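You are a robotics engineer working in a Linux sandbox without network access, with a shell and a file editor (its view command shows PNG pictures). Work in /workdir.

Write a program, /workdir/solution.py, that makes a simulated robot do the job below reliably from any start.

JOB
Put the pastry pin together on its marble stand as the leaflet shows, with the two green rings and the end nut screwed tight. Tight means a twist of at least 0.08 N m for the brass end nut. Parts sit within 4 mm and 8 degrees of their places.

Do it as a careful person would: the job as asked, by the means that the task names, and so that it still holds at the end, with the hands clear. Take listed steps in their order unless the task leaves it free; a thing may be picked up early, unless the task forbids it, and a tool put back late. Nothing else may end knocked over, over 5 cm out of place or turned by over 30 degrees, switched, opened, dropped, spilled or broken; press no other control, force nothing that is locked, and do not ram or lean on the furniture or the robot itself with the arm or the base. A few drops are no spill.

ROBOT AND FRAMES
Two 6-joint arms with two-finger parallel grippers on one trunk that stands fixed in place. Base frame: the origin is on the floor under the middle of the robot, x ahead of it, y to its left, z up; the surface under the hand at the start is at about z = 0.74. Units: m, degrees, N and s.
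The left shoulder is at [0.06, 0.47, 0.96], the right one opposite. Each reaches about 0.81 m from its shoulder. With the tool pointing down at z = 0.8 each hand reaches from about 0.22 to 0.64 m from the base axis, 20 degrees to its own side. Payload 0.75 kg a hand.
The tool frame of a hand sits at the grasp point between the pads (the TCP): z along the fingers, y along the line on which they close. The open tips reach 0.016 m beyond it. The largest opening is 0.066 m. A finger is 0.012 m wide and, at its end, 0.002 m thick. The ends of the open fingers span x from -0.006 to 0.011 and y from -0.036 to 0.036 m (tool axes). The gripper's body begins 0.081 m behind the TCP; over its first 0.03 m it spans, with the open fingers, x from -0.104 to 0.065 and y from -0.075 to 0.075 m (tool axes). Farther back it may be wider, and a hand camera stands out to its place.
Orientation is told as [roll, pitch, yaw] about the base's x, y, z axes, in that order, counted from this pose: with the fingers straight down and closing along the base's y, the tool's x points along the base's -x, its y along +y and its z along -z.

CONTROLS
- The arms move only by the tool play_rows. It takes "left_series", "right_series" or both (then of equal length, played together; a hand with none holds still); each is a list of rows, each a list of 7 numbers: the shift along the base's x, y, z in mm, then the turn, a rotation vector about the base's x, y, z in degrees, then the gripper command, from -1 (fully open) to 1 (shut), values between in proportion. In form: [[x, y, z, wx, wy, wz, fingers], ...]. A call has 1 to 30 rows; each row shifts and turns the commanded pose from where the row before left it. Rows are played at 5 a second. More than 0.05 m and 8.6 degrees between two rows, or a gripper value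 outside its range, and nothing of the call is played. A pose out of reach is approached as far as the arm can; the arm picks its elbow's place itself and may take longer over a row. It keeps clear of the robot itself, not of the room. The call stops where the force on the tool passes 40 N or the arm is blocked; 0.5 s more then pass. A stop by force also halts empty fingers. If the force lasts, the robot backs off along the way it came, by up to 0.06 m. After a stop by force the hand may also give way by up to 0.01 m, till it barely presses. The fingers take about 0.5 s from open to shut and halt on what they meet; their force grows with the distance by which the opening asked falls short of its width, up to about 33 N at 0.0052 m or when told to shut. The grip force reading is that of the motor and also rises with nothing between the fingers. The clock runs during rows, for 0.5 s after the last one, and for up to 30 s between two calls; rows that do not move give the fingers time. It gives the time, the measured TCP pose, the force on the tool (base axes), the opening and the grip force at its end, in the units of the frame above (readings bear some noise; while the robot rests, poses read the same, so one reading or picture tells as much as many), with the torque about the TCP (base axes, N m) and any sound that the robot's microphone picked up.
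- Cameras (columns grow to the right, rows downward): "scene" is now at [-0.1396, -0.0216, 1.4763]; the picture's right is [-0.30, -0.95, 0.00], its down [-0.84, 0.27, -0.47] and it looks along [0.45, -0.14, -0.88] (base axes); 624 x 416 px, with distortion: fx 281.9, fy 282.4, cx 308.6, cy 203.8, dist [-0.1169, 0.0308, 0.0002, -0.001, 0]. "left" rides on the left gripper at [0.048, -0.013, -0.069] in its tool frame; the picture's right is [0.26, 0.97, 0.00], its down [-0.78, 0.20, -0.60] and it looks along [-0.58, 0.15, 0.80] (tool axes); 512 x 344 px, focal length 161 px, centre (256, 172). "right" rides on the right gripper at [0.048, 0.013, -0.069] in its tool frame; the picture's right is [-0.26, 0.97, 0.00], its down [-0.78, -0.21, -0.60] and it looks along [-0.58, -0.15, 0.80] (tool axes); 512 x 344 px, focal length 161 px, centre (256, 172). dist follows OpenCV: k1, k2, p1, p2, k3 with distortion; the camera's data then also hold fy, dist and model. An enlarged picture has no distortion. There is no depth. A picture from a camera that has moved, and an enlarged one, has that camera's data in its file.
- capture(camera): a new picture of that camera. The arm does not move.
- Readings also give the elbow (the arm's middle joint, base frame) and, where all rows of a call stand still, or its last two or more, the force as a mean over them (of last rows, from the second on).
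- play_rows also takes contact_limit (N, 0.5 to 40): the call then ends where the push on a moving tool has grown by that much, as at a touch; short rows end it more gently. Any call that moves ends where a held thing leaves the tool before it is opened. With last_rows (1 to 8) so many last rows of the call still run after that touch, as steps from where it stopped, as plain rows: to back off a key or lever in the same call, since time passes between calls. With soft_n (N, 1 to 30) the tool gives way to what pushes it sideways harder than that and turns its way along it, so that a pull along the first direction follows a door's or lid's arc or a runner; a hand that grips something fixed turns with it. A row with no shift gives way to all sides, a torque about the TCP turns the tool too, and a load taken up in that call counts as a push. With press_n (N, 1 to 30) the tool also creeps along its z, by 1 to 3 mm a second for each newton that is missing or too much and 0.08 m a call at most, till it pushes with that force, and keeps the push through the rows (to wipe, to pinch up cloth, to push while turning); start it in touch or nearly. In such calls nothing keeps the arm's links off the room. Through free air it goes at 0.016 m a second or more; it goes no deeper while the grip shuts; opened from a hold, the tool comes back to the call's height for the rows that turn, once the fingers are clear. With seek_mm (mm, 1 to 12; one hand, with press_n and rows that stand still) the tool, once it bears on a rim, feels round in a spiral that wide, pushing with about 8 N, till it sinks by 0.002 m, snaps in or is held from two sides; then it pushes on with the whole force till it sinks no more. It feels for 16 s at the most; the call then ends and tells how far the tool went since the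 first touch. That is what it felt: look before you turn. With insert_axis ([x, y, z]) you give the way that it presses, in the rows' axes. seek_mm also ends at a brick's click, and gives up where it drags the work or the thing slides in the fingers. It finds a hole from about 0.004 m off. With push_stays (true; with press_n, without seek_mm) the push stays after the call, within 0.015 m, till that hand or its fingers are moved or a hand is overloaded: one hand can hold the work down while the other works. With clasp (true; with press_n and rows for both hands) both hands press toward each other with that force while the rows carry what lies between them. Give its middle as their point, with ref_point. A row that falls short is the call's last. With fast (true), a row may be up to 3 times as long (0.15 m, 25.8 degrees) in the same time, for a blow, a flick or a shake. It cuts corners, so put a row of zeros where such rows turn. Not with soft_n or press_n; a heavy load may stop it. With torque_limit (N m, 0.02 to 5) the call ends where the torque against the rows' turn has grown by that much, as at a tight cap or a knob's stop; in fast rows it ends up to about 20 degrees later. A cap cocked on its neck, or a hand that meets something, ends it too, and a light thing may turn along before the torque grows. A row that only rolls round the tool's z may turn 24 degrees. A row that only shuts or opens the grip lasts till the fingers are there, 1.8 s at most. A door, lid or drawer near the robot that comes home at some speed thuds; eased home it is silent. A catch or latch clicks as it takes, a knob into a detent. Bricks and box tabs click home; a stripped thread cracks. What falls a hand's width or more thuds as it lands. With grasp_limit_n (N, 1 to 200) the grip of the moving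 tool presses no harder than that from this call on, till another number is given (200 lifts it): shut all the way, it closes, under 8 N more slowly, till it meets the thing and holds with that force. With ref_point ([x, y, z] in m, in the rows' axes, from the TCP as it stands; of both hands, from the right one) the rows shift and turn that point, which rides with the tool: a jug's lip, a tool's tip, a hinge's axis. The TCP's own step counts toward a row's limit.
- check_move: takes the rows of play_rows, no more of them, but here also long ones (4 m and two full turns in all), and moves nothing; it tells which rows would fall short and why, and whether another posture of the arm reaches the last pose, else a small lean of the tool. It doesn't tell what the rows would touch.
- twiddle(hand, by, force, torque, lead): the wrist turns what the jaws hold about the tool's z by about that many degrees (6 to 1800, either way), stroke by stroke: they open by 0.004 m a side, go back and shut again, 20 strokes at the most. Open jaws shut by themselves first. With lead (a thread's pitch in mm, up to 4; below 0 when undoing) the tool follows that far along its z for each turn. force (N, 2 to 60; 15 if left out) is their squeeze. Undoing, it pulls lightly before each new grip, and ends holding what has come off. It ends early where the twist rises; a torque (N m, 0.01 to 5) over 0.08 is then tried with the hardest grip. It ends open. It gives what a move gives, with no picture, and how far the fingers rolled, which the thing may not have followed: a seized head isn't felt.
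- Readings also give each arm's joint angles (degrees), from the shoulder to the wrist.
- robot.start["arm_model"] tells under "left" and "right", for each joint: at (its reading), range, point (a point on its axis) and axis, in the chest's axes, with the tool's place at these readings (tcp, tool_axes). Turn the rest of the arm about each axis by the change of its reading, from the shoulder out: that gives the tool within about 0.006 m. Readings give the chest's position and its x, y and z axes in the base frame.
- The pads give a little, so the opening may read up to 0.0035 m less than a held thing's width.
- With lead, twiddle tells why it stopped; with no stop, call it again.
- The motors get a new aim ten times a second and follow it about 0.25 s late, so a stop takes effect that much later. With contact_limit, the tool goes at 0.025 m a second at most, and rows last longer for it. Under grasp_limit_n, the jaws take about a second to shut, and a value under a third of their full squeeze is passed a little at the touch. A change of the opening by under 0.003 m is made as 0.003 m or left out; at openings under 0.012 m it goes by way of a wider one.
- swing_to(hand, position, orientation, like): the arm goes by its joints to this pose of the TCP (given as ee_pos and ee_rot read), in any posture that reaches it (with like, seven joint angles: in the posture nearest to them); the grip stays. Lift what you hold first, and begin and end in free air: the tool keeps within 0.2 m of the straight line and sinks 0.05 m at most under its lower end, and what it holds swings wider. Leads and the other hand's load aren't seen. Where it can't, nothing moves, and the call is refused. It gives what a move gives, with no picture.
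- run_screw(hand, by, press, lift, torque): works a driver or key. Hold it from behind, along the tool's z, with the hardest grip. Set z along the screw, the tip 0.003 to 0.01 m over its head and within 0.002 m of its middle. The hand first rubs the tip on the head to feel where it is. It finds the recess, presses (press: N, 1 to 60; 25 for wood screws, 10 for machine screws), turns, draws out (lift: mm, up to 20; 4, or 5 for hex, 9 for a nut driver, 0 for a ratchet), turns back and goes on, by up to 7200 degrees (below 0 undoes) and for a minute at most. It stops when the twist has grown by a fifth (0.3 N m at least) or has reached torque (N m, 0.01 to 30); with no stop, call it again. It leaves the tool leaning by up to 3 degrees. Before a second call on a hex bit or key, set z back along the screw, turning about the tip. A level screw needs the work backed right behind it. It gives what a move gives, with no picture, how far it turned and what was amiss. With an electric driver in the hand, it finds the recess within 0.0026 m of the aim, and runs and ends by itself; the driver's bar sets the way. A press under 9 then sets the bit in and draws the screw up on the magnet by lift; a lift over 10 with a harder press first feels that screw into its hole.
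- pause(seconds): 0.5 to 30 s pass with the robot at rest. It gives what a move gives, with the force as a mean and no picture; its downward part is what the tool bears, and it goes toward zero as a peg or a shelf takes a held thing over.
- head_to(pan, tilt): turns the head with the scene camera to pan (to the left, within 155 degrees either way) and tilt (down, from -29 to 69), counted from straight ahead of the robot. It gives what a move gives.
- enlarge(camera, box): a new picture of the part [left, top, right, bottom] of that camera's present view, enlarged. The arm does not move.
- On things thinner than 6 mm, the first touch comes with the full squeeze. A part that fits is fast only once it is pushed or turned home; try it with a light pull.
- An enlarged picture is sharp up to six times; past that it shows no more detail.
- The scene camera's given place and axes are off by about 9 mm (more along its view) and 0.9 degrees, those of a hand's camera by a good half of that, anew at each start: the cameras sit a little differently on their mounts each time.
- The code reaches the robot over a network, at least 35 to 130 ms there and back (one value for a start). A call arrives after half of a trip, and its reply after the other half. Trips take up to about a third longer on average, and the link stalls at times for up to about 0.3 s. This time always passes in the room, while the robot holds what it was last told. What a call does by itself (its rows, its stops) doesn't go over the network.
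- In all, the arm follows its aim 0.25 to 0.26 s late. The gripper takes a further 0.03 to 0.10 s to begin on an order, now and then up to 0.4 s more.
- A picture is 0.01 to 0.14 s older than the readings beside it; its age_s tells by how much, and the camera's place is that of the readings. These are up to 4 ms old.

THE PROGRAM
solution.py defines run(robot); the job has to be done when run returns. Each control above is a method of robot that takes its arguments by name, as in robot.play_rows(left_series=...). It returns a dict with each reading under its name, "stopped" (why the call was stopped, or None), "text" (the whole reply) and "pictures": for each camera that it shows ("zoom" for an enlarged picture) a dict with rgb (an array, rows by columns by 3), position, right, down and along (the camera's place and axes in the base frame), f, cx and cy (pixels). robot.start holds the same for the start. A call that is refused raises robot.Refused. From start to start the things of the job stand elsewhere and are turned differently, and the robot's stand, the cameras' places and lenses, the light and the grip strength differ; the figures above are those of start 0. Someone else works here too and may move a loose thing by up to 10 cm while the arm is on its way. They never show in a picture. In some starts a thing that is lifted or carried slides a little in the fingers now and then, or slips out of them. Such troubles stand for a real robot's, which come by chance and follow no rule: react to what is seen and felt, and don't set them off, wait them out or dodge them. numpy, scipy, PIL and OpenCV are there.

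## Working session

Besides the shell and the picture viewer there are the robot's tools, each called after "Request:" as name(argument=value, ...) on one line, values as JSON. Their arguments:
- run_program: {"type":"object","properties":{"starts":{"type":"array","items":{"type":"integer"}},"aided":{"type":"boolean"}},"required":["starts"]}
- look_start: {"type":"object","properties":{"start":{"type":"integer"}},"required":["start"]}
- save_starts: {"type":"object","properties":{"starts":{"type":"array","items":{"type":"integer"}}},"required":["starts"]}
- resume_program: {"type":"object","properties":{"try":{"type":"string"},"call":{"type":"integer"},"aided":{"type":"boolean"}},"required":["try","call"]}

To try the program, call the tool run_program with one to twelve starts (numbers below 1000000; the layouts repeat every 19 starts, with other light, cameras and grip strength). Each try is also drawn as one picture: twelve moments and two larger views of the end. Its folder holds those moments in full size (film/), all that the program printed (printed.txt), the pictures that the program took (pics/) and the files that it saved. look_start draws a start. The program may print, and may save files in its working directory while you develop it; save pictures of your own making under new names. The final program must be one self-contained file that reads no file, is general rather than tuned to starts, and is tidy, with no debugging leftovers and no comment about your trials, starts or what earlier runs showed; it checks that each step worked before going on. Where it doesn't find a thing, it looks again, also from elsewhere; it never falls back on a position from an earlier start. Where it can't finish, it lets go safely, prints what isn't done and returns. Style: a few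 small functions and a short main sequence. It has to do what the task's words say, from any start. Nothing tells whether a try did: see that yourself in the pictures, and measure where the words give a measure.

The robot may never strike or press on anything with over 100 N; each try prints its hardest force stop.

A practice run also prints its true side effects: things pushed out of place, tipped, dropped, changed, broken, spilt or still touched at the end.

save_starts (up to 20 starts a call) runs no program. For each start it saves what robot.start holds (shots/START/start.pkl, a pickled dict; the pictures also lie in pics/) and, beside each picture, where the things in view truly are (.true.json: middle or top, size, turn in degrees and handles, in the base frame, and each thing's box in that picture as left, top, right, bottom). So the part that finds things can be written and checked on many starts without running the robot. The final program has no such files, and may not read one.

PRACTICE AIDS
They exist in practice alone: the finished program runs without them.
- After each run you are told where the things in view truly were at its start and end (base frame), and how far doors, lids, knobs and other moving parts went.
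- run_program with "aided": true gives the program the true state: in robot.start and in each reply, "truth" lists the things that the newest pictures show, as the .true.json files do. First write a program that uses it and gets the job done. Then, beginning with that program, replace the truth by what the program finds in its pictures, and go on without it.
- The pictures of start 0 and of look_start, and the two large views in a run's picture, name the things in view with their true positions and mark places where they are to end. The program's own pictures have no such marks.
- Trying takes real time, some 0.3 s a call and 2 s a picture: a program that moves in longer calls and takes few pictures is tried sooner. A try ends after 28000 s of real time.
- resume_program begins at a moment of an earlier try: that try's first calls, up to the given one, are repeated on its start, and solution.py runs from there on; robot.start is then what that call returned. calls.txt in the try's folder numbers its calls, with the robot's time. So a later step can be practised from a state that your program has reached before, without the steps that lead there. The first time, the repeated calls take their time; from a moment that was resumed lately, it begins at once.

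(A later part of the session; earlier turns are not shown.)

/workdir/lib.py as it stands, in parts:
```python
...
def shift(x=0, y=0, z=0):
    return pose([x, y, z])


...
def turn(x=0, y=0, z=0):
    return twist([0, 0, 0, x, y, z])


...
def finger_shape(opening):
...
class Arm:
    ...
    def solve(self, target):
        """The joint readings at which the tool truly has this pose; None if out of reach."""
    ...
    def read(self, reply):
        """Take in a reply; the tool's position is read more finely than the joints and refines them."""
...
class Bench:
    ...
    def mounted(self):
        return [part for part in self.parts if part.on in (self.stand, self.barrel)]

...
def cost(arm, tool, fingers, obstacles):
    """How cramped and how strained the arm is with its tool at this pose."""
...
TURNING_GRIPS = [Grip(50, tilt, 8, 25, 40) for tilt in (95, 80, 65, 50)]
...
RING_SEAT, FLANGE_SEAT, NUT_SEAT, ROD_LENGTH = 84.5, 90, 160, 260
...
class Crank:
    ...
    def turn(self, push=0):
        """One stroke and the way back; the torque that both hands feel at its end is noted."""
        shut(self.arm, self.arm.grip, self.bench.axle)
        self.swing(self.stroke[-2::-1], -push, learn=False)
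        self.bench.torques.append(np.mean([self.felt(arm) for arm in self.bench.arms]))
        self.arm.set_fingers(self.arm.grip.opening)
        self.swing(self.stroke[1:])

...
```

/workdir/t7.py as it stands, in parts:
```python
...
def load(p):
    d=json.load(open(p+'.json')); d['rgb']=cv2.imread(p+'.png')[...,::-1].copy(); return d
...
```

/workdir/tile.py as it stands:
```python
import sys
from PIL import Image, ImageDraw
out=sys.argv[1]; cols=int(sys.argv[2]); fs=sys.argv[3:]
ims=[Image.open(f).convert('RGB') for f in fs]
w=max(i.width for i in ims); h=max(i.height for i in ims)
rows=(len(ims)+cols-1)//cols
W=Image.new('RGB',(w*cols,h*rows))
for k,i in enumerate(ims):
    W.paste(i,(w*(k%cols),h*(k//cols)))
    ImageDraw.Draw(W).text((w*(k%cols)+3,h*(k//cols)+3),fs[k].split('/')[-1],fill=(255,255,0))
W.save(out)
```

```bash
cd /workdir && cat src/dbg.py | head -140; cat lg.sh sm.sh; ls runs/051_start130 | head -30
```

```text
import pickle,time as _time,traceback,sys,io
_fit=fit; _n=[0]; QUIET=[False]; LOG=open('log.txt','w'); CALLS=[0]; RAW=open('raw.txt','w'); T0=_time.time()
def log(*a): print(f'[{CALLS[0]}]',*a,file=LOG,flush=True)
def fit(view,things,free,guess=None,**k):
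    before={o:o.pose for o in free}; on={o:o.on.pose for o in free if getattr(o,'on',None)}
    q,c=_fit(view,things,free,guess,**k)
    if not QUIET[0]:
        if getattr(view,'number',None) is None: _n[0]+=1; view.number=_n[0]; view.drawn=[]
        view.drawn+=[t for t in things if t not in view.drawn]
        cv2.imwrite(f'f{view.number:03d}.jpg',draw(view,view.drawn)[...,::-1])
        log(f'f{view.number:03d}',view.camera.name,round(float(q),2),*[f'{o.name[-6:]}{np.round(gap(inv(on[o])@before[o],inv(o.on.pose)@o.pose) if o in on else gap(before[o],o.pose),1)}' for o in free])
    return q,c
_search=Bench.search
def search(self,view,thing,*a,**k):
    QUIET[0]=True; r=_search(self,view,thing,*a,**k); QUIET[0]=False; log('search',view.camera.name,thing.name,r,thing.pose[:3,3],thing.pose[:3,2]); return r
Bench.search=search
_settle=Arm.settle
def settle(self,*a,**k):
    MISS.clear(); r=_settle(self,*a,**k); log('settle',self.name,*MISS); return r
MISS=[]; _line=Arm.line
def line(self,target,*a,**k):
    _line(self,target,*a,**k); g=gap(self.pose,target); MISS.append(f'{g[:3].round(1)}{norm(g[3:]):.1f}')
Arm.line=line
Arm.settle=settle
_setf=Arm.set_fingers
def set_fingers(self,o,**k):
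    _setf(self,o,**k)
    if not o: log('fingers',self.name,o,'->',round(self.opening,1),self.reply[self.name+'_grasp_force'])
Arm.set_fingers=set_fingers
_ti=Trouble.__init__
def _tinit(s,*a): log('TROUBLE',*a,'@',' < '.join(f.name for f in traceback.extract_stack()[-2:-8:-1])); Exception.__init__(s,*a)
Trouble.__init__=_tinit
_at=Course.at
def at(s,*a,**k):
    if not getattr(s,'told',0): s.told=1; log('COURSE',s.arm.name,s.goal.name,'cost',round(s.cost,1),'spin',s.spin,'pen',s.grip.penalty)
    return _at(s,*a,**k)
Course.at=at
_turn=Crank.turn
def cturn(s,*a,**k):
    _turn(s,*a,**k); log('twist',s.angle,round(s.bench.torques[-1]-np.median(s.bench.torques),2))
Crank.turn=cturn
_share=share
def share(view,thing,mask):
    r=_share(view,thing,mask)
    if not QUIET[0]: log('share',round(float(r),2))
    return r
_adv=advance
def advance(arm,part,seat,out,**k):
    a=offset(part,seat); p=arm.pose; _adv(arm,part,seat,out,**k); log('ADVANCE',part.name,a.round(1),out,'moved',gap(p,arm.pose)[:3].round(1))
_cs=check_seated
def check_seated(bench,part,seat,w):
    try: return _cs(bench,part,seat,w)
    finally: log('SEATED',part.name,offset(part,seat).round(1))
class Proxy:
    def __init__(s,r): s._r=r; s.start=r.start; s.Refused=r.Refused
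    def __getattr__(s,n):
        def f(**k):
            try: r=getattr(s._r,n)(**k)
            except s.Refused as e: log('REFUSED',n,e); raise
            CALLS[0]+=1
            print(CALLS[0],n,str({a:(len(b),b[:2]) if 'series' in a else b for a,b in k.items()}),'\n   ',r['text'].replace('\n',' | '),file=RAW,flush=True)
            if r.get('stopped'): log('STOPPED',r['stopped'])
            odd=[l for l in r['text'].split('\n') if any(w in l for w in('heard','sound','slid','slip','microph'))]
            if odd: log('SOUND',odd)
            if 'truth' in r and n=='enlarge' and k['camera']=='scene':
                for t in r['truth']: TRUTH[t['name']+str(t['centre'][1]>0 if 'orange' in t['name'] else '')]=t
                LAST[:]=r['truth']
            return r
        return f
TRUTH={}; LAST=[]
def truth(bench):
    r=bench.robot.capture(camera='scene')
    if 'truth' in r:
        st=[t for t in r['truth'] if 'stand' in t['name']]
        if not st: return log('TRUE no stand')
        y=st[0]['yaw']%180; S=lying(*np.array(st[0]['centre'][:2])*1000,AXIS_HEIGHT,y)
        log('TRUE',st[0]['centre'],y,*[f"| {n} {np.round(carry(inv(S),np.array(t['centre'])*1000))} t{t['tilt']}" for n in ('barrel','green','axle','loose','brass') for t in r['truth'] if n in t['name']])
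def load_error(bench,tag=''):
    st=[t for t in LAST if 'stand' in t['name']]
    if not st: return
    S=lying(*np.array(st[0]['centre'][:2])*1000,AXIS_HEIGHT,st[0]['yaw']%180)
    g=sorted([np.array(t['centre'])*1000 for t in LAST if 'green' in t['name'] and abs(t['centre'][2]-0.79)<0.003],key=lambda c:c[1])
    if len(g)==2 and 160<norm(g[1]-g[0])<175: S=lying(*np.array(st[0]['centre'][:2])*1000,AXIS_HEIGHT,np.degrees(np.arctan2(*(g[1]-g[0])[1::-1])))
    for arm in bench.arms:
        if arm.load:
            p=arm.load; key={'axle':'axle','green ring':'green','loose handle':'loose','end nut':'brass','barrel':'barrel'}[p.name]
            z=p.shape.outer[[0,-1],0].mean(); M=inv(bench.cradle.pose)@p.pose; mine=carry(M,np.array([0,0,z]))
            c=[(carry(inv(S),np.array(t['centre'])*1000),t) for t in LAST if key in t['name']]
            if c:
                true,t=min(c,key=lambda e:norm(e[0]-mine)); zw=p.pose[:3,2]
                log('ERR',tag,p.name,(true-mine).round(1),'tilt',t['tilt'],round(np.degrees(np.arccos(zw[2])),1))
_insp=Bench.inspect
def inspect(s,*a):
    r=_insp(s,*a); load_error(s); return r
Bench.inspect=inspect
class _P(pickle.Pickler):
    def persistent_id(s,o):
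        if isinstance(o,Proxy): return 'robot'
        if isinstance(o,type) and o.__name__ in('Bench','Arm','Thing','Lathe','Solid','Grip','Course'): return 'c'+o.__name__
        for k in('STAND','LEAFLET','BARREL','RING','HANDLE','AXLE','NUT'):
            if o is globals()[k]: return 'c'+k
def checkpoint(bench):
    with open(f'c{CALLS[0]}.pkl','wb') as f:
        pickle.dump((CALLS[0],bench.robot.start),f); _P(f).dump(bench)
def restore(robot,path):
    class U(pickle.Unpickler):
        def persistent_load(s,p): return robot if p=='robot' else globals()[p[1:]]
    with open('/workdir/runs/'+path+'.pkl','rb') as f:
        CALLS[0],robot.start=pickle.load(f); b=U(f).load()
    for a in b.arms: a.pair=b.arms
    return b
_next=next_step
def next_step(bench):
    step=_next(bench); S=bench.cradle.pose
    log('HEAD',*[f"| {t.name} {np.round(carry(inv(S),t.pose[:3,3]),1)}" for t in bench.mounted()]); truth(bench); checkpoint(bench)
    log('STEP',step and step[0],f'real {_time.time()-T0:.0f}s'); return step
_fb=find_bore
def find_bore(bench,course):
    _fb(bench,course); log('BORE',offset(bench.axle,course.goal).round(1))
_hd=hold_down
def hold_down(bench,arm):
    _hd(bench,arm); log('PRESS',arm.name,MISS[-1],arm.reply[arm.name+'_ft_force'])
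_drag=Arm.drag
def drag(s,way,*a,**k):
    p=s.pose; _drag(s,way,*a,**k); log('DRAG',s.name,way.round(1),gap(p,s.pose)[:3].round(1))
Arm.drag=drag
_run=run; RESUME=None
def run(robot):
    global Bench
    robot=Proxy(robot)
    if RESUME:
        b=restore(robot,RESUME); Bench.__new__=lambda *a: b; Bench.__init__=lambda *a: None
    _run(robot)
#!/bin/bash
# lg.sh RUN 'grep pattern' [firstPic nPics]
d=$(ls -d /workdir/runs/$1* | head -1)
sed 's/  */ /g; s/\[ /[/g; s/-0\. /0 /g; s/-0\.\]/0]/g; s/\. / /g; s/\.\]/]/g' $d/log.txt | grep -E "${2:-.}" | cut -c1-${W:-260}
tail -n 12 $d/printed.txt
[ -n "$3" ] && python3 /workdir/tile.py /workdir/v/b.png 4 $(ls $d/f[0-9]*.jpg | tail -n +$3 | head -n ${4:-8})
true
#!/bin/bash
# sm.sh RUNNUMBER : short summary of every try of a batch
for d in /workdir/runs/$1_start*; do echo "== $(basename $d)"; 
sed 's/  */ /g; s/\[ /[/g; s/-0\. /0 /g; s/-0\.\]/0]/g; s/\. / /g; s/\.\]/]/g' $d/log.txt > /tmp/l.txt
grep -E "STEP|TROUBLE|SOUND|REFUS" /tmp/l.txt | sed 's/ real.*//; s/STEP //; s/ < run.*//; s/ the / /g' | tr '\n' ';' | cut -c1-${W:-1500}; echo
grep TRUE /tmp/l.txt | tail -1 | cut -c1-220;  tail -n 1 $d/printed.txt; done
c100.pkl
c129.pkl
c13.pkl
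c186.pkl
c225.pkl
c273.pkl
c30.pkl
c312.pkl
c354.pkl
c415.pkl
c457.pkl
c47.pkl
c500.pkl
c542.pkl
c582.pkl
c622.pkl
c658.pkl
c694.pkl
c71.pkl
c729.pkl
calls.txt
f001.jpg
f002.jpg
f003.jpg
f004.jpg
f005.jpg
f006.jpg
f007.jpg
f008.jpg
f009.jpg
```

```bash
cd /workdir && grep -n "STEP\|While\|Not done" runs/051_start130/*.txt | cut -c1-220 | tail -40
```

```text
runs/051_start130/log.txt:23:[13] STEP calibrate the left arm real 85s
runs/051_start130/log.txt:44:[30] STEP calibrate the right arm real 120s
runs/051_start130/log.txt:65:[47] STEP move the loose handle aside real 154s
runs/051_start130/log.txt:83:[71] STEP lay the barrel on the stand real 194s
runs/051_start130/log.txt:103:[100] STEP lay the barrel on the stand real 240s
runs/051_start130/log.txt:127:[129] STEP fit the left ring real 281s
runs/051_start130/log.txt:157:[186] STEP fit the left ring real 389s
runs/051_start130/log.txt:191:[225] STEP fit the right ring real 461s
runs/051_start130/log.txt:229:[273] STEP fit the right ring real 556s
runs/051_start130/log.txt:265:[312] STEP fit the axle real 630s
runs/051_start130/log.txt:296:[354] STEP fit the axle real 710s
runs/051_start130/log.txt:351:[415] STEP fit the loose handle real 839s
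runs/051_start130/log.txt:380:[457] STEP fit the loose handle real 928s
runs/051_start130/log.txt:425:[500] STEP screw the nut tight real 1038s
runs/051_start130/log.txt:454:[542] STEP screw the nut tight real 1124s
runs/051_start130/log.txt:478:[582] STEP screw the nut tight real 1192s
runs/051_start130/log.txt:502:[622] STEP screw the nut tight real 1257s
runs/051_start130/log.txt:526:[658] STEP screw the nut tight real 1324s
runs/051_start130/log.txt:550:[694] STEP screw the nut tight real 1396s
runs/051_start130/log.txt:574:[729] STEP screw the nut tight real 1468s
runs/051_start130/printed.txt:1:While trying to lay the barrel on the stand: held on purpose.
runs/051_start130/printed.txt:2:While trying to fit the left ring: held on purpose.
runs/051_start130/printed.txt:3:While trying to fit the right ring: the green ring has not gone onto its seat.
runs/051_start130/printed.txt:4:While trying to fit the axle: held on purpose.
runs/051_start130/printed.txt:5:While trying to fit the loose handle: held on purpose.
runs/051_start130/printed.txt:6:While trying to screw the nut tight: the left arm was stopped: stopped in row 8 (left hand): the held thing left the tool; the commanded pose is now the measured one.
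runs/051_start130/printed.txt:7:While trying to screw the nut tight: the end nut is not where it was.
runs/051_start130/printed.txt:8:While trying to screw the nut tight: the end nut is not where it was.
runs/051_start130/printed.txt:9:While trying to screw the nut tight: the end nut is not where it was.
runs/051_start130/printed.txt:10:While trying to screw the nut tight: the end nut is not where it was.
runs/051_start130/printed.txt:11:While trying to screw the nut tight: the end nut is not where it was.
runs/051_start130/printed.txt:12:While trying to screw the nut tight: the end nut is not where it was.
runs/051_start130/printed.txt:13:Not done: screw the nut tight, and the steps after it.
```

```bash
cd /workdir && ./lg.sh 051_start130 '.' | sed -n 423,505p
```

```text
[499] HEAD | barrel [0.8 0.4 4.6] | axle [0.2 -0.6 -85.5] | loose handle [1.5 -0.1 94.3] | green ring [0.5 -0.4 -79.9] | green ring [0.1 -1 89.3]
[500] TRUE [0.511, 0.004, 0.762] 89.0 | barrel [0 0 4] t90 | green [1 -1 -80] t90 | green [0 -1 89] t90 | axle [0 -1 9] t90 | loose [-1 -2 129] t90 | brass [125 -41 162] t0
[500] STEP screw the nut tight real 1038s
[501] COURSE right axle cost 1.3 spin 250 pen 0
[503] f096 right 0.89 right[0 0 0.1 0 0 0 ] stand[-0.2 0 0 0 0 0.1] barrel[-0.2 -0.1 -0.3 -0.1 0 0 ] axle[-0.1 0.1 -0.5 -0.1 0.1 0 ] handle[0 0 0 0 0 0] n ring[0.2 -0.1 0.3 0 0 0 ] n ring[0.1 0 0 0 0 0 ]
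[504] settle right [-0.5 0.5 1.4]0.4
[505] f097 right 0.86 right[0 0 0 0 0 0] stand[0 0 0 0 0 -0.1] barrel[-0.2 -0.1 0 0 0 0 ] axle[0 0.1 -0.1 -0.1 0.1 0 ] handle[0 0 0 0 0 0] n ring[0 -0.1 0.2 0 0 0 ] n ring[0.1 -0.1 -0.1 0 0 0 ]
[507] settle right [1.6 0.5 1.3]0.3 [0.9 0.2 0 ]0.2
[508] fingers right 0 -> 23.9 26.8
[514] fingers right 0 -> 23.9 27.3
[515] COURSE left rod cost 4.8 spin 260 pen 0
[516] COURSE left end nut cost 3.3 spin 280 pen 0
[518] f098 left 0.64 left[0 0 -0.1 0 0 0 ] nd nut[0.7 -0.9 0 0 0 0 ]
[519] settle left [-0.8 -0.2 0.6]0.3
[520] f099 left 0.57 left[0 0 -0.2 0 0 0 ] nd nut[-1.1 -0.5 0 0 0 0 ]
[521] settle left [-1.2 0.5 0.1]0.5
[522] fingers left 0 -> 26.0 26.8
[523] STOPPED stopped in row 8 (left hand): the held thing left the tool; the commanded pose is now the measured one
[523] TROUBLE the left arm was stopped: stopped in row 8 (left hand): the held thing left the tool; the commanded pose is now the measured one @ play < follow < follow < line < line < pick
[540] f100 scene 0.76 stand[-0.2 -0.3 0 0 0 0.1]
[540] search scene end nut True [364.26 129.75 740 ] [0 0 1]
[541] f101 scene 0.81 scene[0.5 0.1 -0.8 0 0 0 ]
[541] f101 scene 0.83 barrel[0.6 0.4 0.2 0 0.1 0 ]
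[541] f101 scene 0.8 axle[-0.1 -0.4 0.5 0.3 -0.5 0 ]
[541] f101 scene 0.78 handle[-0.2 -0.1 0.1 0.2 -0.1 0 ]
[541] f101 scene 0.75 n ring[-0.1 0 -0.3 -0.1 -0.1 0 ]
[541] f101 scene 0.82 n ring[-0.7 0.6 0.1 0.1 -0.1 0 ]
[541] share 0.7
[541] share 0.73
[541] HEAD | barrel [1 0.6 4.5] | axle [0.1 -0.7 -85.7] | loose handle [1.6 0.1 94.2] | green ring [0.8 -0.5 -79.8] | green ring [0 -0.1 89.2]
[542] TRUE [0.511, 0.004, 0.762] 89.0 | barrel [0 0 4] t90 | green [1 -1 -80] t90 | green [0 -1 89] t90 | axle [0 -1 9] t90 | loose [-1 -2 129] t90 | brass [161 -41 135] t180
[542] STEP screw the nut tight real 1124s
[543] COURSE right axle cost 1.3 spin 250 pen 0
[545] f102 right 0.87 right[0 -0.1 0 0 0 0 ] stand[0.1 0.2 0 0 0 0 ] barrel[-0.3 -0.2 -0.3 0 0 0 ] axle[0 0.1 -0.5 -0.1 0.2 0 ] handle[0 0 0 0 0 0] n ring[0.1 -0.1 0.3 0 0 0 ] n ring[0.1 -0.1 0 0 0 0 ]
[550] settle right [-3.2 -0.9 -3.6]0.3 [0.6 0.1 3.8]0.2 [2.8 0.4 2.2]0.7 [-2.8 -0.4 -2.4]0.6 [-0.7 -0.5 -0.6]0.2
[551] f103 right 0.82 right[-0.1 -0.1 -0.1 0 0 0 ] stand[0.3 0.2 0 0 0 -0.2] barrel[-0.3 -0.1 -0.1 0 0 0 ] axle[0 0.2 -0.3 -0.1 0.2 0 ] handle[0 0 0 0 0 0] n ring[0.1 -0.1 0.3 0 0 0 ] n ring[0.1 -0.1 0 0 0 0 ]
[554] settle right [0.5 0 2.7]0.5 [-0.3 -0.7 -1.5]0.5 [0.4 -0.7 0.6]0.1
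[555] fingers right 0 -> 23.9 27.0
[561] fingers right 0 -> 23.9 27.3
[562] COURSE left rod cost 5.0 spin 270 pen 0
[563] COURSE left end nut cost 1.5 spin 270 pen 0
[565] f104 left 0.37 left[0 0 0 0 0 0] nd nut[-3 -1.9 0 0 0 0 ]
[565] TROUBLE the end nut is not where it was @ grasp < pick < fetch < start_nut < fit_nut < run
[580] f105 scene 0.76 stand[-0.6 -0.7 0 0 0 0 ]
[580] search scene end nut True [364.3 129.22 740 ] [0 0 1]
[581] f106 scene 0.81 scene[0.7 0 -1.2 0.1 0 0 ]
[581] f106 scene 0.83 barrel[0.4 0.1 0.4 -0.1 0 0 ]
[581] f106 scene 0.79 axle[0.1 -0.4 1.1 0.2 -0.3 0 ]
[581] f106 scene 0.83 handle[-0.2 0 0.1 0 -0.1 0 ]
[581] f106 scene 0.82 n ring[-0.5 0.5 -0.5 0.1 0.1 0 ]
[581] f106 scene 0.84 n ring[-0.1 0.1 0 0.1 0 0 ]
[581] share 0.68
[581] share 0.69
[581] HEAD | barrel [0.9 0.5 4.6] | axle [0.2 -1.1 -85.4] | loose handle [1.2 0.1 94.4] | green ring [0.3 -0.3 -79.7] | green ring [-0.2 -0.2 89.1]
[582] TRUE [0.511, 0.004, 0.762] 89.0 | barrel [0 0 4] t90 | green [1 -1 -80] t90 | green [0 -1 89] t90 | axle [0 -1 9] t90 | loose [-2 -2 130] t90 | brass [161 -41 135] t180
[582] STEP screw the nut tight real 1192s
[583] COURSE right axle cost 1.3 spin 250 pen 0
[585] f107 right 0.86 right[-0.1 -0.1 0 0 0 0 ] stand[0.2 0.4 0 0 0 0.1] barrel[-0.2 -0.1 -0.2 0 0 0 ] axle[0 0.2 -0.4 -0.1 0.1 0 ] handle[0 0 0 0 0 0] n ring[0.2 -0.2 0.2 0 0 0 ] n ring[0.1 0 0 0 0 0 ]
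[587] settle right [-2.6 0.6 -1.6]0.3 [-1 -0.2 -0.1]0.2
[588] f108 right 0.84 right[0 0 0.1 0 0 0 ] stand[-0.2 0 0 0 0 0 ] barrel[-0.2 -0.1 -0.1 0 0 0 ] axle[0 0.2 -0.3 -0.1 0.2 0 ] handle[0 0 0 0 0 0] n ring[0.1 -0.1 0.3 0 0 0 ] n ring[0.1 -0.1 0 0 0 0 ]
[594] settle right [-0.2 0.2 2.3]0.3 [1.1 0.2 1.9]0.5 [0.8 -0.2 1.6]0.4 [1.1 0.1 2 ]0.4 [1.1 0.1 1.9]0.4 [0.8 0.2 2 ]0.3
[595] fingers right 0 -> 23.9 27.7
[601] fingers right 0 -> 24.2 27.6
[602] COURSE left rod cost 4.9 spin 270 pen 0
[603] COURSE left end nut cost 1.5 spin 270 pen 0
[605] f109 left 0.36 left[0 0 0 0 0 0] nd nut[-3.2 -1.4 0 0 0 0 ]
[605] TROUBLE the end nut is not where it was @ grasp < pick < fetch < start_nut < fit_nut < run
[620] f110 scene 0.81 stand[0.5 0.1 0 0 0 0.1]
[620] search scene end nut True [364.57 130.12 740 ] [0 0 1]
[621] f111 scene 0.81 scene[0.5 -0.1 -0.8 0 0 0 ]
[621] f111 scene 0.76 barrel[0.2 0.3 0.1 0.2 -0.2 0 ]
[621] f111 scene 0.75 axle[-0.3 -0.4 0.5 0.4 -0.3 0 ]
[621] f111 scene 0.78 handle[0.3 -0.2 0.5 -0.1 0.2 0 ]
[621] f111 scene 0.84 n ring[-0.1 0 -0.7 0.1 0 0 ]
[621] f111 scene 0.83 n ring[0 0 0 -0.1 -0.2 0 ]
[621] share 0.7
[621] share 0.7
[621] HEAD | barrel [0.8 0.5 4.4] | axle [0.2 -0.8 -85.8] | loose handle [1.1 -0.6 94.7] | green ring [0.7 -0.4 -80.1] | green ring [-0.5 -0.8 88.9]
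[622] TRUE [0.511, 0.004, 0.762] 89.0 | barrel [0 0 4] t90 | green [1 -1 -80] t90 | green [0 -1 89] t90 | axle [0 -1 9] t90 | loose [-1 -2 130] t90 | brass [161 -41 135] t180
[622] STEP screw the nut tight real 1257s
[623] COURSE right axle cost 1.3 spin 250 pen 0
[625] f112 right 0.88 right[0 0 0 0 0 0] stand[-0.1 -0.1 0 0 0 0.2] barrel[-0.2 0 -0.3 -0.1 0.1 0 ] axle[0 0.1 -0.6 -0.2 0.2 0 ] handle[0 0 0 0 0 0] n ring[0.2 -0.1 0.3 0 0 0 ] n ring[0.1 0 0 0 0 0 ]
[626] settle right [-0.8 0.5 1.6]0.4
```

View /workdir/runs/051_start130/film.png

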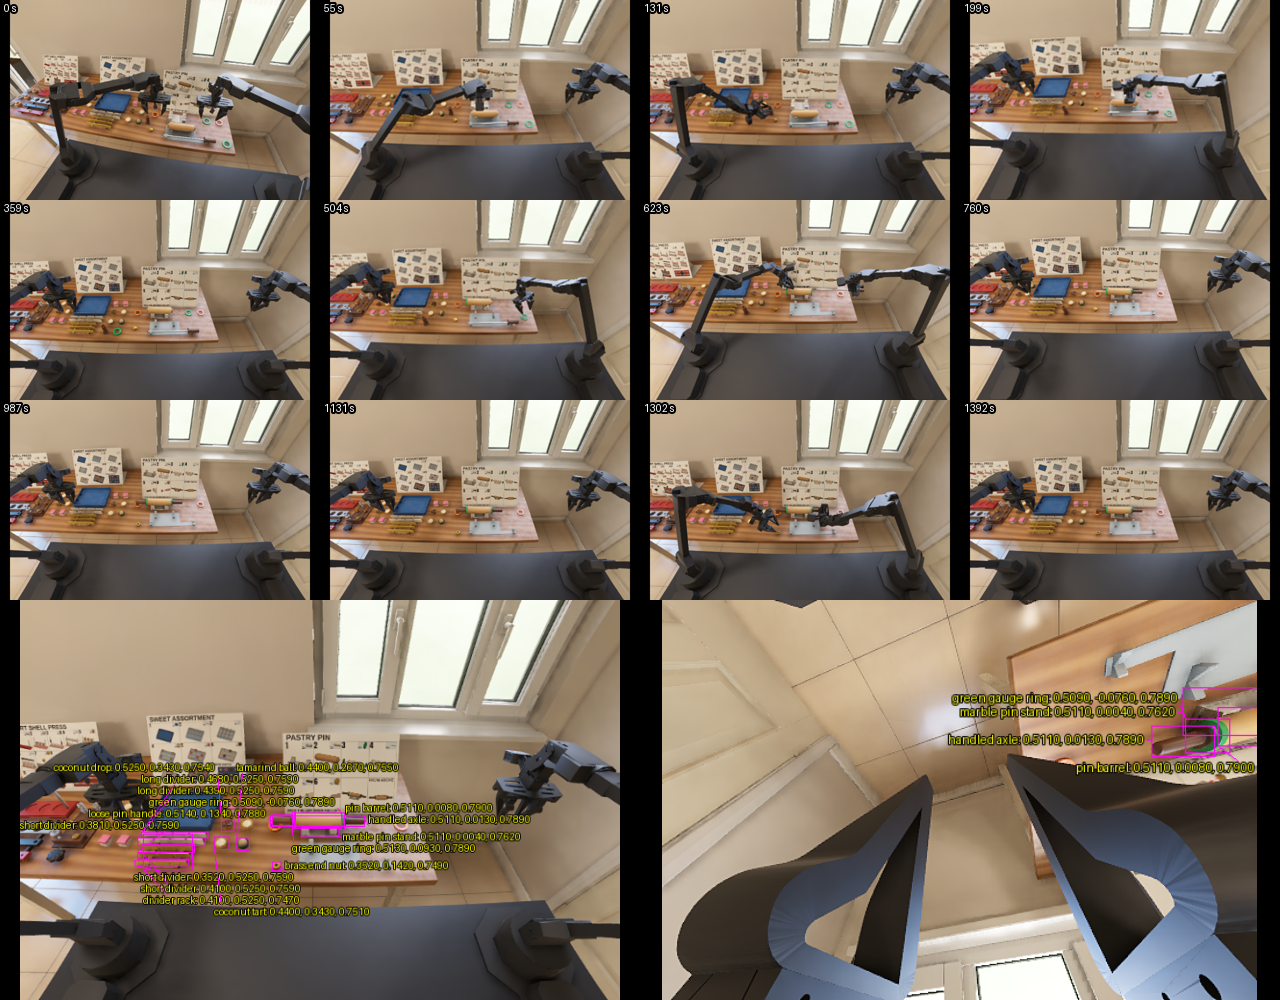

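```bash
cd /workdir && ./lg.sh 051_start128 'STEP|TROUB|twist|ADV|SEATED|ERR|TRUE|DRAG' | sed -n '/screw the nut/,$p' | tr '\n' ';' | sed 's/;\[[0-9]*\] twist [0-9]* / /g' | tr ';' '\n'
```

```text
[348] STEP screw the nut tight real 730s
[382] ERR end nut [-0.6 -1.3 0 ] tilt 90 90.4
[382] SEATED end nut [-1.2 -1.5 1.9]
[383] ADVANCE end nut [-1.2 -1.5 1.9] -3.5 moved [0.8 -3.5 0 ]
[385] TROUBLE the right hand cannot follow the turn @ swing < turn < cturn < start_nut < fit_nut < run
[386] ADVANCE end nut [-1.4 -1.4 -1.7] 7 moved [-1.6 8.6 -0.9]
[387] ERR end nut [-0.8 -0.5 -0.2] tilt 90 90.1
[387] TROUBLE the thread has not taken @ start_nut < fit_nut < run < run < <module> < _run_code
[411] TRUE [0.466, 0.027, 0.762] 96.0 | barrel [1 0 -5] t90 | green [0 -1 -90] t90 | green [0 -1 79] t90 | axle [0 -1 -1] t90 | loose [0 -2 120] t90 | brass [127 -41 308] t0
[411] STEP screw the nut tight real 873s
[443] ERR end nut [0.1 -0.6 0 ] tilt 89 90.1
[443] SEATED end nut [-1.3 -1.9 1.9]
[444] ADVANCE end nut [-1.3 -1.9 1.9] -3.5 moved [0.6 -3.5 0.3]
[446] TROUBLE the right hand cannot follow the turn @ swing < turn < cturn < start_nut < fit_nut < run
[447] ADVANCE end nut [-1.1 -1.6 -1.5] 7 moved [-1.5 9.5 -2.4]
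[448] ERR end nut [1 -0.6 0.2] tilt 90 90.0
[448] TROUBLE the thread has not taken @ start_nut < fit_nut < run < run < <module> < _run_code
[472] TRUE [0.466, 0.027, 0.762] 96.0 | barrel [0 0 -4] t90 | green [0 -1 -88] t90 | green [-1 -1 81] t90 | axle [1 -1 1] t90 | loose [0 -2 123] t90 | brass [119 -41 382] t0
[472] STEP screw the nut tight real 1024s
[513] ERR end nut [0.1 -0.2 0.4] tilt 89 90.1
[513] SEATED end nut [-1.4 -2.5 2 ]
[514] ADVANCE end nut [-1.4 -2.5 2 ] -3.5 moved [-0.2 -4.5 0.5] 0.0 -0.03 0.0 0.01 0.0 0.0 -0.0
[544] ADVANCE end nut [-0.5 -1 -2.4] 7 moved [-1 7 0.3]
[545] ERR end nut [1.2 0.5 -0.1] tilt 90 89.8
[548] DRAG left [1.8 -11.1 -0.5] [2.3 -10.5 -1.6] 0.05 -0.0 -0.01 -0.0 -0.02 -0.02 -0.0 0.0 0.02 -0.03 0.02 0.0 -0.01 -0.01 -0.16 -0.03 -0.01 0.0 -0.01 -0.01 -0.05 -0.02 0.0 0.11 0.11
[649] SEATED end nut [-0.3 0.3 -0.2]
[665] TRUE [0.465, 0.027, 0.762] 96.0 | barrel [0 0 -1] t90 | green [0 -1 -85] t90 | green [-1 -1 84] t90 | axle [0 -1 4] t90 | loose [-1 -2 125] t90 | brass [-1 -1 169] t90
[665] STEP None real 1775s
While trying to fit the left ring: dropped on purpose.
While trying to screw the nut tight: the thread has not taken.
While trying to screw the nut tight: the thread has not taken.
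The pin is together
 the nut took a twist of 0.11 N m.
```

```bash
cd /workdir && for r in 051_start106 051_start135; do ./lg.sh $r 'STEP|TROUB|twist|ADV|SEATED|ERR|TRUE|DRAG' | sed -n '/screw the nut/,$p' | tr '\n' ';' | sed 's/;\[[0-9]*\] twist [0-9]* / /g' | tr ';' '\n' | grep -v While; done; grep -l "left the tool" runs/*/log.txt | wc -l; ls -d runs/0[345]*_start* | wc -l; grep "STOPPED.*left the tool" runs/*/log.txt | cut -c1-90
```

```text
[473] STEP screw the nut tight real 1007s
[498] TROUBLE held on purpose @ follow < travel < line_up < start_nut < fit_nut < run
[522] TRUE [0.473, -0.015, 0.762] 89.0 | barrel [0 0 3] t90 | green [0 -1 -81] t90 | green [1 -1 88] t90 | axle [0 -1 8] t90 | loose [1 -2 129] t90 | brass [166 -41 408] t0
[522] STEP screw the nut tight real 1110s
[559] ERR end nut [0.7 -0.5 -0.2] tilt 92 90.5
[559] SEATED end nut [0.5 2.2 2.8]
[560] ADVANCE end nut [0.5 2.2 2.8] -3.5 moved [0.1 -3.9 0 ] 0.0 0.02 0.0 0.0 0.0 -0.02
[586] ADVANCE end nut [0.1 2.6 -2.1] 7 moved [-1.1 5.3 0 ]
[587] ERR end nut [0.8 0 -0.5] tilt 90 91.2
[591] DRAG left [0.2 -16.5 0.8] [1.5 -18.3 0.5] -0.04
[597] DRAG left [-1.3 1.8 0 ] [-1.6 2.3 -0.8] 0.04 -0.01 0.02 0.03 0.01 -0.0 0.0 -0.01 0.02 0.04 -0.0 0.0 0.0 0.02 0.0 -0.0 0.0 -0.02 -0.11 0.04 0.05 0.28
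[686] SEATED end nut [0 0.1 1.3]
[702] TRUE [0.473, -0.015, 0.762] 89.0 | barrel [0 0 -2] t90 | green [-1 -1 -87] t90 | green [0 -1 83] t90 | axle [0 -1 3] t90 | loose [1 -2 124] t90 | brass [2 -1 168] t90
[702] STEP None real 1957s
The pin is together
 the nut took a twist of 0.28 N m.
[405] STEP screw the nut tight real 820s
[429] STEP DROP end nut [449 64 814]
[430] TROUBLE dropped on purpose @ follow < travel < line_up < start_nut < fit_nut < run
[448] TRUE [0.458, -0.104, 0.762] 85.0 | barrel [-1 0 2] t90 | green [-1 -1 -82] t90 | green [1 -1 87] t90 | axle [0 -1 7] t90 | loose [0 -2 128] t90 | brass [41 -41 183] t0
[448] STEP screw the nut tight real 919s
[482] ERR end nut [-0.7 0.5 -0.3] tilt 90 90.3
[482] SEATED end nut [-0.3 -0.5 5.7]
[483] ADVANCE end nut [-0.3 -0.5 5.7] -3.5 moved [0.1 -6.9 -0.3] 0.0 -0.02 0.0 0.0 0.01
[505] ADVANCE end nut [-0.4 0.7 -1.5] 7 moved [-0.5 5.1 0.3]
[506] ERR end nut [0.6 -0.4 -0.8] tilt 90 90.4
[509] DRAG left [-1 -15.4 -0.5] [0.4 -14.9 -1.7] 0.06 0.05 0.03 -0.01 -0.02 -0.0 -0.03 0.02 -0.03 -0.01 0.01 -0.0 0.01 -0.01 0.03 0.02 -0.02 0.03 0.21
[586] SEATED end nut [-0.1 0.1 0.2]
[602] TRUE [0.458, -0.105, 0.762] 85.0 | barrel [0 0 0] t90 | green [0 -1 -84] t90 | green [0 -1 84] t90 | axle [-1 -1 4] t90 | loose [1 -2 125] t90 | brass [2 -1 169] t90
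[602] STEP None real 1642s
The pin is together
 the nut took a twist of 0.21 N m.
7
55
runs/033_start13/log.txt:[54] STOPPED stopped in row 6 (left hand): the held thing left th
runs/036_start26/log.txt:[181] STOPPED stopped in row 21 (left hand): the held thing left 
runs/036_start26/log.txt:[615] STOPPED stopped in row 23 (left hand): the held thing left 
runs/045_start25/log.txt:[375] STOPPED stopped in row 10 (left hand): the held thing left 
runs/049_start23/log.txt:[657] STOPPED stopped in row 1 (left hand): the held thing left t
runs/050_start122/log.txt:[90] STOPPED stopped in row 8 (right hand): the held thing left 
runs/050_start122/log.txt:[217] STOPPED stopped in row 6 (right hand): the held thing left
runs/050_start127/log.txt:[135] STOPPED stopped in row 30 (left hand): the held thing left
runs/050_start127/log.txt:[219] STOPPED stopped in row 19 (left hand): the held thing left
runs/051_start130/log.txt:[523] STOPPED stopped in row 8 (left hand): the held thing left 
```

```bash
cd /workdir && cat an5.py; cat > t20.py <<'E'
import pickle,sys
exec(open('lib.py').read())
class R: pass
def restore(path):
    robot=R()
    class U(pickle.Unpickler):
        def persistent_load(s,p): return robot if p=='robot' else globals()[p[1:]]
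    with open('/workdir/runs/'+path+'.pkl','rb') as f:
        n,robot.start=pickle.load(f); b=U(f).load()
    for a in b.arms: a.pair=b.arms
    return b
np.set_printoptions(precision=1,suppress=True,linewidth=200)
E
cat > t21.py <<'E'
exec(open('t20.py').read())
b=restore('051_start128/c348')
arm=b.right
obstacles, fingers = b.obstacles(b.nut, *b.mounted()), finger_shape(40)
for grip in TURNING_GRIPS:
    for spin in range(200,341,10):
        held = turn(z=spin) @ inv(grip.pose)
        t=b.cradle.pose @ turn(y=180) @ shift(z=FLANGE_SEAT) @ held
        c=cost(arm,t,fingers,obstacles)
        if c<14: print(spin,round(c,1),arm.solve(t))
    print()
E
python3 t21.py
```

```text
import re,sys,ast,glob,numpy as np
for d in sorted(glob.glob('runs/049_start*')+glob.glob('runs/048_start[123][089]')):
    T=[l for l in open(d+'/log.txt') if 'TRUE [' in l]
    if not T: continue
    m=re.search(r'TRUE \[(\S+), (\S+), \S+\] (\S+)',T[-1]); cx,cy,yaw=map(float,m.groups())
    L=open(d+'/raw.txt').read().split('\n'); C={}
    for i,l in enumerate(L):
        m=re.match(r'(\d+) (\w+) ',l)
        if m:
            r={}
            for f in L[i+1].split(' | '):
                if ': ' in f:
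                    k,v=f.strip().split(': ',1)
                    try: r[k]=np.array(ast.literal_eval(v))
                    except Exception: pass
            C[int(m.group(1))]=r
    ax=np.array([np.cos(np.radians(yaw)),np.sin(np.radians(yaw)),0]); o=np.array([cx,cy,0.79])
    tq=lambda r,s:(r[s+'_torque']+np.cross(r[s+'_ee_pos']-o,r[s+'_ft_force']))@ax
    A=[]
    for l in open(d+'/log.txt'):
        m=re.match(r'\[(\d+)\] twist \d+ (\S+)',l)
        if m:
            n=int(m.group(1)); s,e,op,b=[C[n-3+k] for k in range(4)]
            A.append([tq(e,'left'),tq(b,'left'),-tq(e,'right'),-tq(b,'right')])
    A=np.array(A); k=12 if '23' in d[-2:] else 3; F=A[:-k]; f=lambda x:f'{x.mean():5.2f}±{x.std():.2f}'
    S=A[:,0]-np.median(A[:,1])+A[:,2]
    print(d[-2:],'L',f(F[:,0]),'Lb',f(F[:,1]),'R',f(F[:,2]),'Rb',f(F[:,3]),'S',f(S[:-k]),'max',S[:-k].max().round(2),'last',S[-k:].round(2),'R',A[-3:,2].round(2))
270 1.2 [ 41.4  54.9  51.9  -3.2  77.6 -51.4]
280 1.1 [ 43.6  48.3  65.5 -10.4  63.2 -44.8]
290 1.0 [ 46.   44.   76.  -21.   51.3 -34.2]
300 1.0 [ 48.5  41.5  84.4 -36.7  42.4 -18. ]
310 1.1 [ 50.9  40.8  90.8 -57.9  38.4   4.2]
320 1.3 [ 53.2  41.8  95.5 -79.8  40.4  27.2]
330 1.9 [ 55.3  44.4  98.3 -96.5  47.3  45.3]

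260 1.2 [ 34.8  55.6  51.5  15.   78.6 -61.8]
270 1.1 [ 36.7  48.   65.9  10.8  62.8 -61.6]
280 1.1 [ 38.7  42.4  77.3   5.2  47.9 -58.6]
290 1.0 [ 41.   38.7  86.8  -4.5  34.  -50.6]
300 6.5 [ 43.4  36.6  94.7 -26.2  22.1 -30.1]
320 2.5 [  48.    37.5  105.5 -112.    25.6   54.6]
330 2.2 [  50.    40.5  108.3 -127.5   38.2   69.9]

250 1.3 [ 28.9  58.7  50.1  32.2  82.2 -68.3]
260 1.2 [ 30.2  50.8  64.2  30.5  67.6 -74. ]
270 1.2 [ 31.7  44.7  75.6  29.9  53.3 -78.8]
280 1.2 [ 33.4  40.1  85.5  30.7  39.1 -83.8]
290 2.9 [ 35.3  36.9  93.9  34.1  24.8 -90.8]

240 1.5 [ 24.   62.4  50.5  48.3  85.3 -71.5]
250 1.3 [ 24.8  55.3  62.6  47.7  73.8 -80.8]
260 1.4 [ 25.8  49.5  72.9  49.   62.5 -90.1]
270 1.4 [  26.9   44.8   82.    52.7   51.4 -100.6]
280 1.5 [  28.1   41.2   90.1   60.2   40.8 -114.1]
290 1.8 [  29.5   38.8   97.1   74.5   31.8 -133.7]
320 8.6 [ 33.6  39.1 111.7 148.9  35.5 137.5]
```

```bash
cd /workdir && cat > t21.py <<'E'
exec(open('t20.py').read())
for c in ('c348','c411','c472'):
  b=restore('051_start128/'+c)
  arm=b.right
  obstacles, fingers = b.obstacles(b.nut, *b.mounted()), finger_shape(40)
  for grip in TURNING_GRIPS[:2]:
    for spin in range(250,341,5):
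        held = turn(z=spin) @ inv(grip.pose)
        t=b.cradle.pose @ turn(y=180) @ shift(z=FLANGE_SEAT) @ held
        c=cost(arm,t,fingers,obstacles)
        if c<30 and (spin<275 or 295<spin<325): print(spin,round(c,1),arm.solve(t))
    print()
E
python3 t21.py; sed -n '/^35[5-9] \|^36[0-2] \|^38[3-5] /,+1p' runs/051_start128/raw.txt | grep -o "^[0-9]* [a-z_]* .\{30\}\|right_joint angles: [^|]*"
```

```text
265 1.4 [ 40.3  59.5  43.   -0.3  85.9 -53.5]
270 1.2 [ 41.4  54.9  51.9  -3.2  77.6 -51.4]
300 1.0 [ 48.5  41.5  84.4 -36.7  42.4 -18. ]
305 1.0 [ 49.7  41.   87.8 -46.8  39.7  -7.4]
310 1.1 [ 50.9  40.8  90.8 -57.9  38.4   4.2]
315 1.2 [ 52.1  41.1  93.4 -69.2  38.6  16.1]
320 1.3 [ 53.2  41.8  95.5 -79.8  40.4  27.2]

255 1.7 [ 34.   60.7  42.1  16.9  87.3 -60.9]
260 1.2 [ 34.8  55.6  51.5  15.   78.6 -61.8]
265 1.2 [ 35.7  51.4  59.2  13.   70.5 -62. ]
270 1.1 [ 36.7  48.   65.9  10.8  62.8 -61.6]
300 6.5 [ 43.4  36.6  94.7 -26.2  22.1 -30.1]
305 15.6 [ 44.6  36.2  98.  -47.   18.5  -9.7]
310 17.6 [ 45.7  36.2 100.9 -73.4  17.9  16.4]
315 10.1 [ 46.9  36.6 103.4 -96.6  20.6  39.4]
320 2.5 [  48.    37.5  105.5 -112.    25.6   54.6]

260 9.2 [ 39.4  65.7  31.    2.4  95.8 -54.7]
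265 1.4 [ 40.4  59.3  43.4  -0.2  85.8 -53.3]
270 1.2 [ 41.5  54.7  52.2  -3.1  77.5 -51.2]
300 1.0 [ 48.6  41.5  84.5 -36.7  42.5 -17.7]
305 1.0 [ 49.8  40.9  87.9 -46.8  39.8  -7.2]
310 1.1 [ 51.1  40.8  90.9 -57.8  38.5   4.3]
315 1.2 [ 52.3  41.1  93.5 -69.1  38.8  16.2]
320 1.3 [ 53.4  41.8  95.6 -79.6  40.5  27.3]

255 1.5 [ 34.1  60.4  42.7  17.   87.  -60.8]
260 1.2 [ 34.9  55.4  51.9  15.   78.4 -61.7]
265 1.2 [ 35.8  51.3  59.5  13.   70.3 -61.8]
270 1.1 [ 36.8  47.8  66.2  10.8  62.6 -61.4]
300 6.4 [ 43.5  36.5  94.8 -26.5  22.2 -29.6]
305 15.3 [ 44.7  36.1  98.1 -47.2  18.6  -9.3]
310 17.2 [ 45.9  36.1 101.  -73.4  18.   16.7]
315 9.7 [ 47.1  36.6 103.5 -96.4  20.8  39.4]
320 2.4 [  48.2   37.5  105.6 -111.6   25.7   54.5]

265 1.5 [ 40.4  59.5  43.   -0.3  86.  -53.5]
270 1.2 [ 41.4  54.9  51.9  -3.1  77.6 -51.3]
300 1.0 [ 48.5  41.5  84.4 -36.7  42.5 -17.9]
305 1.0 [ 49.7  40.9  87.8 -46.7  39.7  -7.4]
310 1.1 [ 51.   40.8  90.8 -57.8  38.4   4.2]
315 1.2 [ 52.2  41.1  93.4 -69.1  38.7  16.1]
320 1.3 [ 53.3  41.8  95.5 -79.7  40.4  27.2]

255 1.7 [ 34.   60.7  42.1  17.   87.3 -60.8]
260 1.2 [ 34.9  55.6  51.5  15.   78.6 -61.7]
265 1.2 [ 35.8  51.5  59.2  13.   70.5 -61.9]
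270 1.1 [ 36.7  48.   65.9  10.8  62.8 -61.5]
300 6.5 [ 43.4  36.6  94.7 -26.1  22.2 -30.1]
305 15.5 [ 44.6  36.1  98.  -46.8  18.5  -9.8]
310 17.6 [ 45.8  36.2 100.9 -73.3  17.9  16.3]
315 10.1 [ 46.9  36.6 103.4 -96.5  20.6  39.3]
320 2.5 [  48.    37.5  105.5 -111.8   25.6   54.5]

355 play_rows {'right_series': (3, [[2.4, 1.
    time_s: 651.5 | left_ee_pos:
right_joint angles: [23.5, 54.9, 0.0, 64.2, 47.5, 74.1, -82.1] 
356 play_rows {'right_series': (3, [[2.1, -1
    time_s: 652.6 | left_ee_pos:
right_joint angles: [23.5, 54.7, 0.0, 64.4, 47.6, 73.8, -82.3] 
357 play_rows {'right_series': (3, [[3.7, 1.
    time_s: 653.8 | left_ee_pos:
right_joint angles: [23.5, 54.7, 0.0, 63.9, 47.4, 74.0, -82.3] 
358 play_rows {'right_series': (3, [[-5.6, 0
    time_s: 655.0 | left_ee_pos:
right_joint angles: [23.6, 54.6, 0.0, 64.1, 47.8, 73.9, -82.3] 
359 play_rows {'right_series': (3, [[-3.8, -
    time_s: 656.1 | left_ee_pos:
right_joint angles: [23.6, 54.6, 0.0, 64.4, 47.7, 74.0, -82.4] 
360 play_rows {'right_series': (3, [[0, 0, 0
    time_s: 657.5 | left_ee_pos:
right_joint angles: [23.6, 54.7, 0.0, 64.3, 47.6, 74.1, -82.3] 
361 play_rows {'right_series': (1, [[4.3, 0.
    time_s: 658.2 | left_ee_pos:
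right_joint angles: [23.6, 54.7, 0.0, 64.3, 47.6, 74.1, -82.3] 
362 play_rows {'right_series': (1, [[0.1, 0.
    time_s: 659.1 | left_ee_pos:
right_joint angles: [23.6, 54.7, 0.0, 64.3, 47.6, 74.1, -82.3] 
383 play_rows {'left_series': (6, [[-0.3, 0.
    time_s: 697.4 | left_ee_pos:
right_joint angles: [56.1, 46.1, 0.0, 99.3, -102.4, 51.7, 52.7] 
384 play_rows {'left_series': (1, [[0.4, 4.5
    time_s: 698.2 | left_ee_pos:
right_joint angles: [56.1, 46.1, 0.0, 99.3, -102.4, 51.7, 52.7] 
385 play_rows {'right_series': (3, [[0, 0, 0
    time_s: 699.4 | left_ee_pos:
right_joint angles: [56.1, 46.1, 0.0, 99.3, -102.4, 51.7, 52.7] 
```

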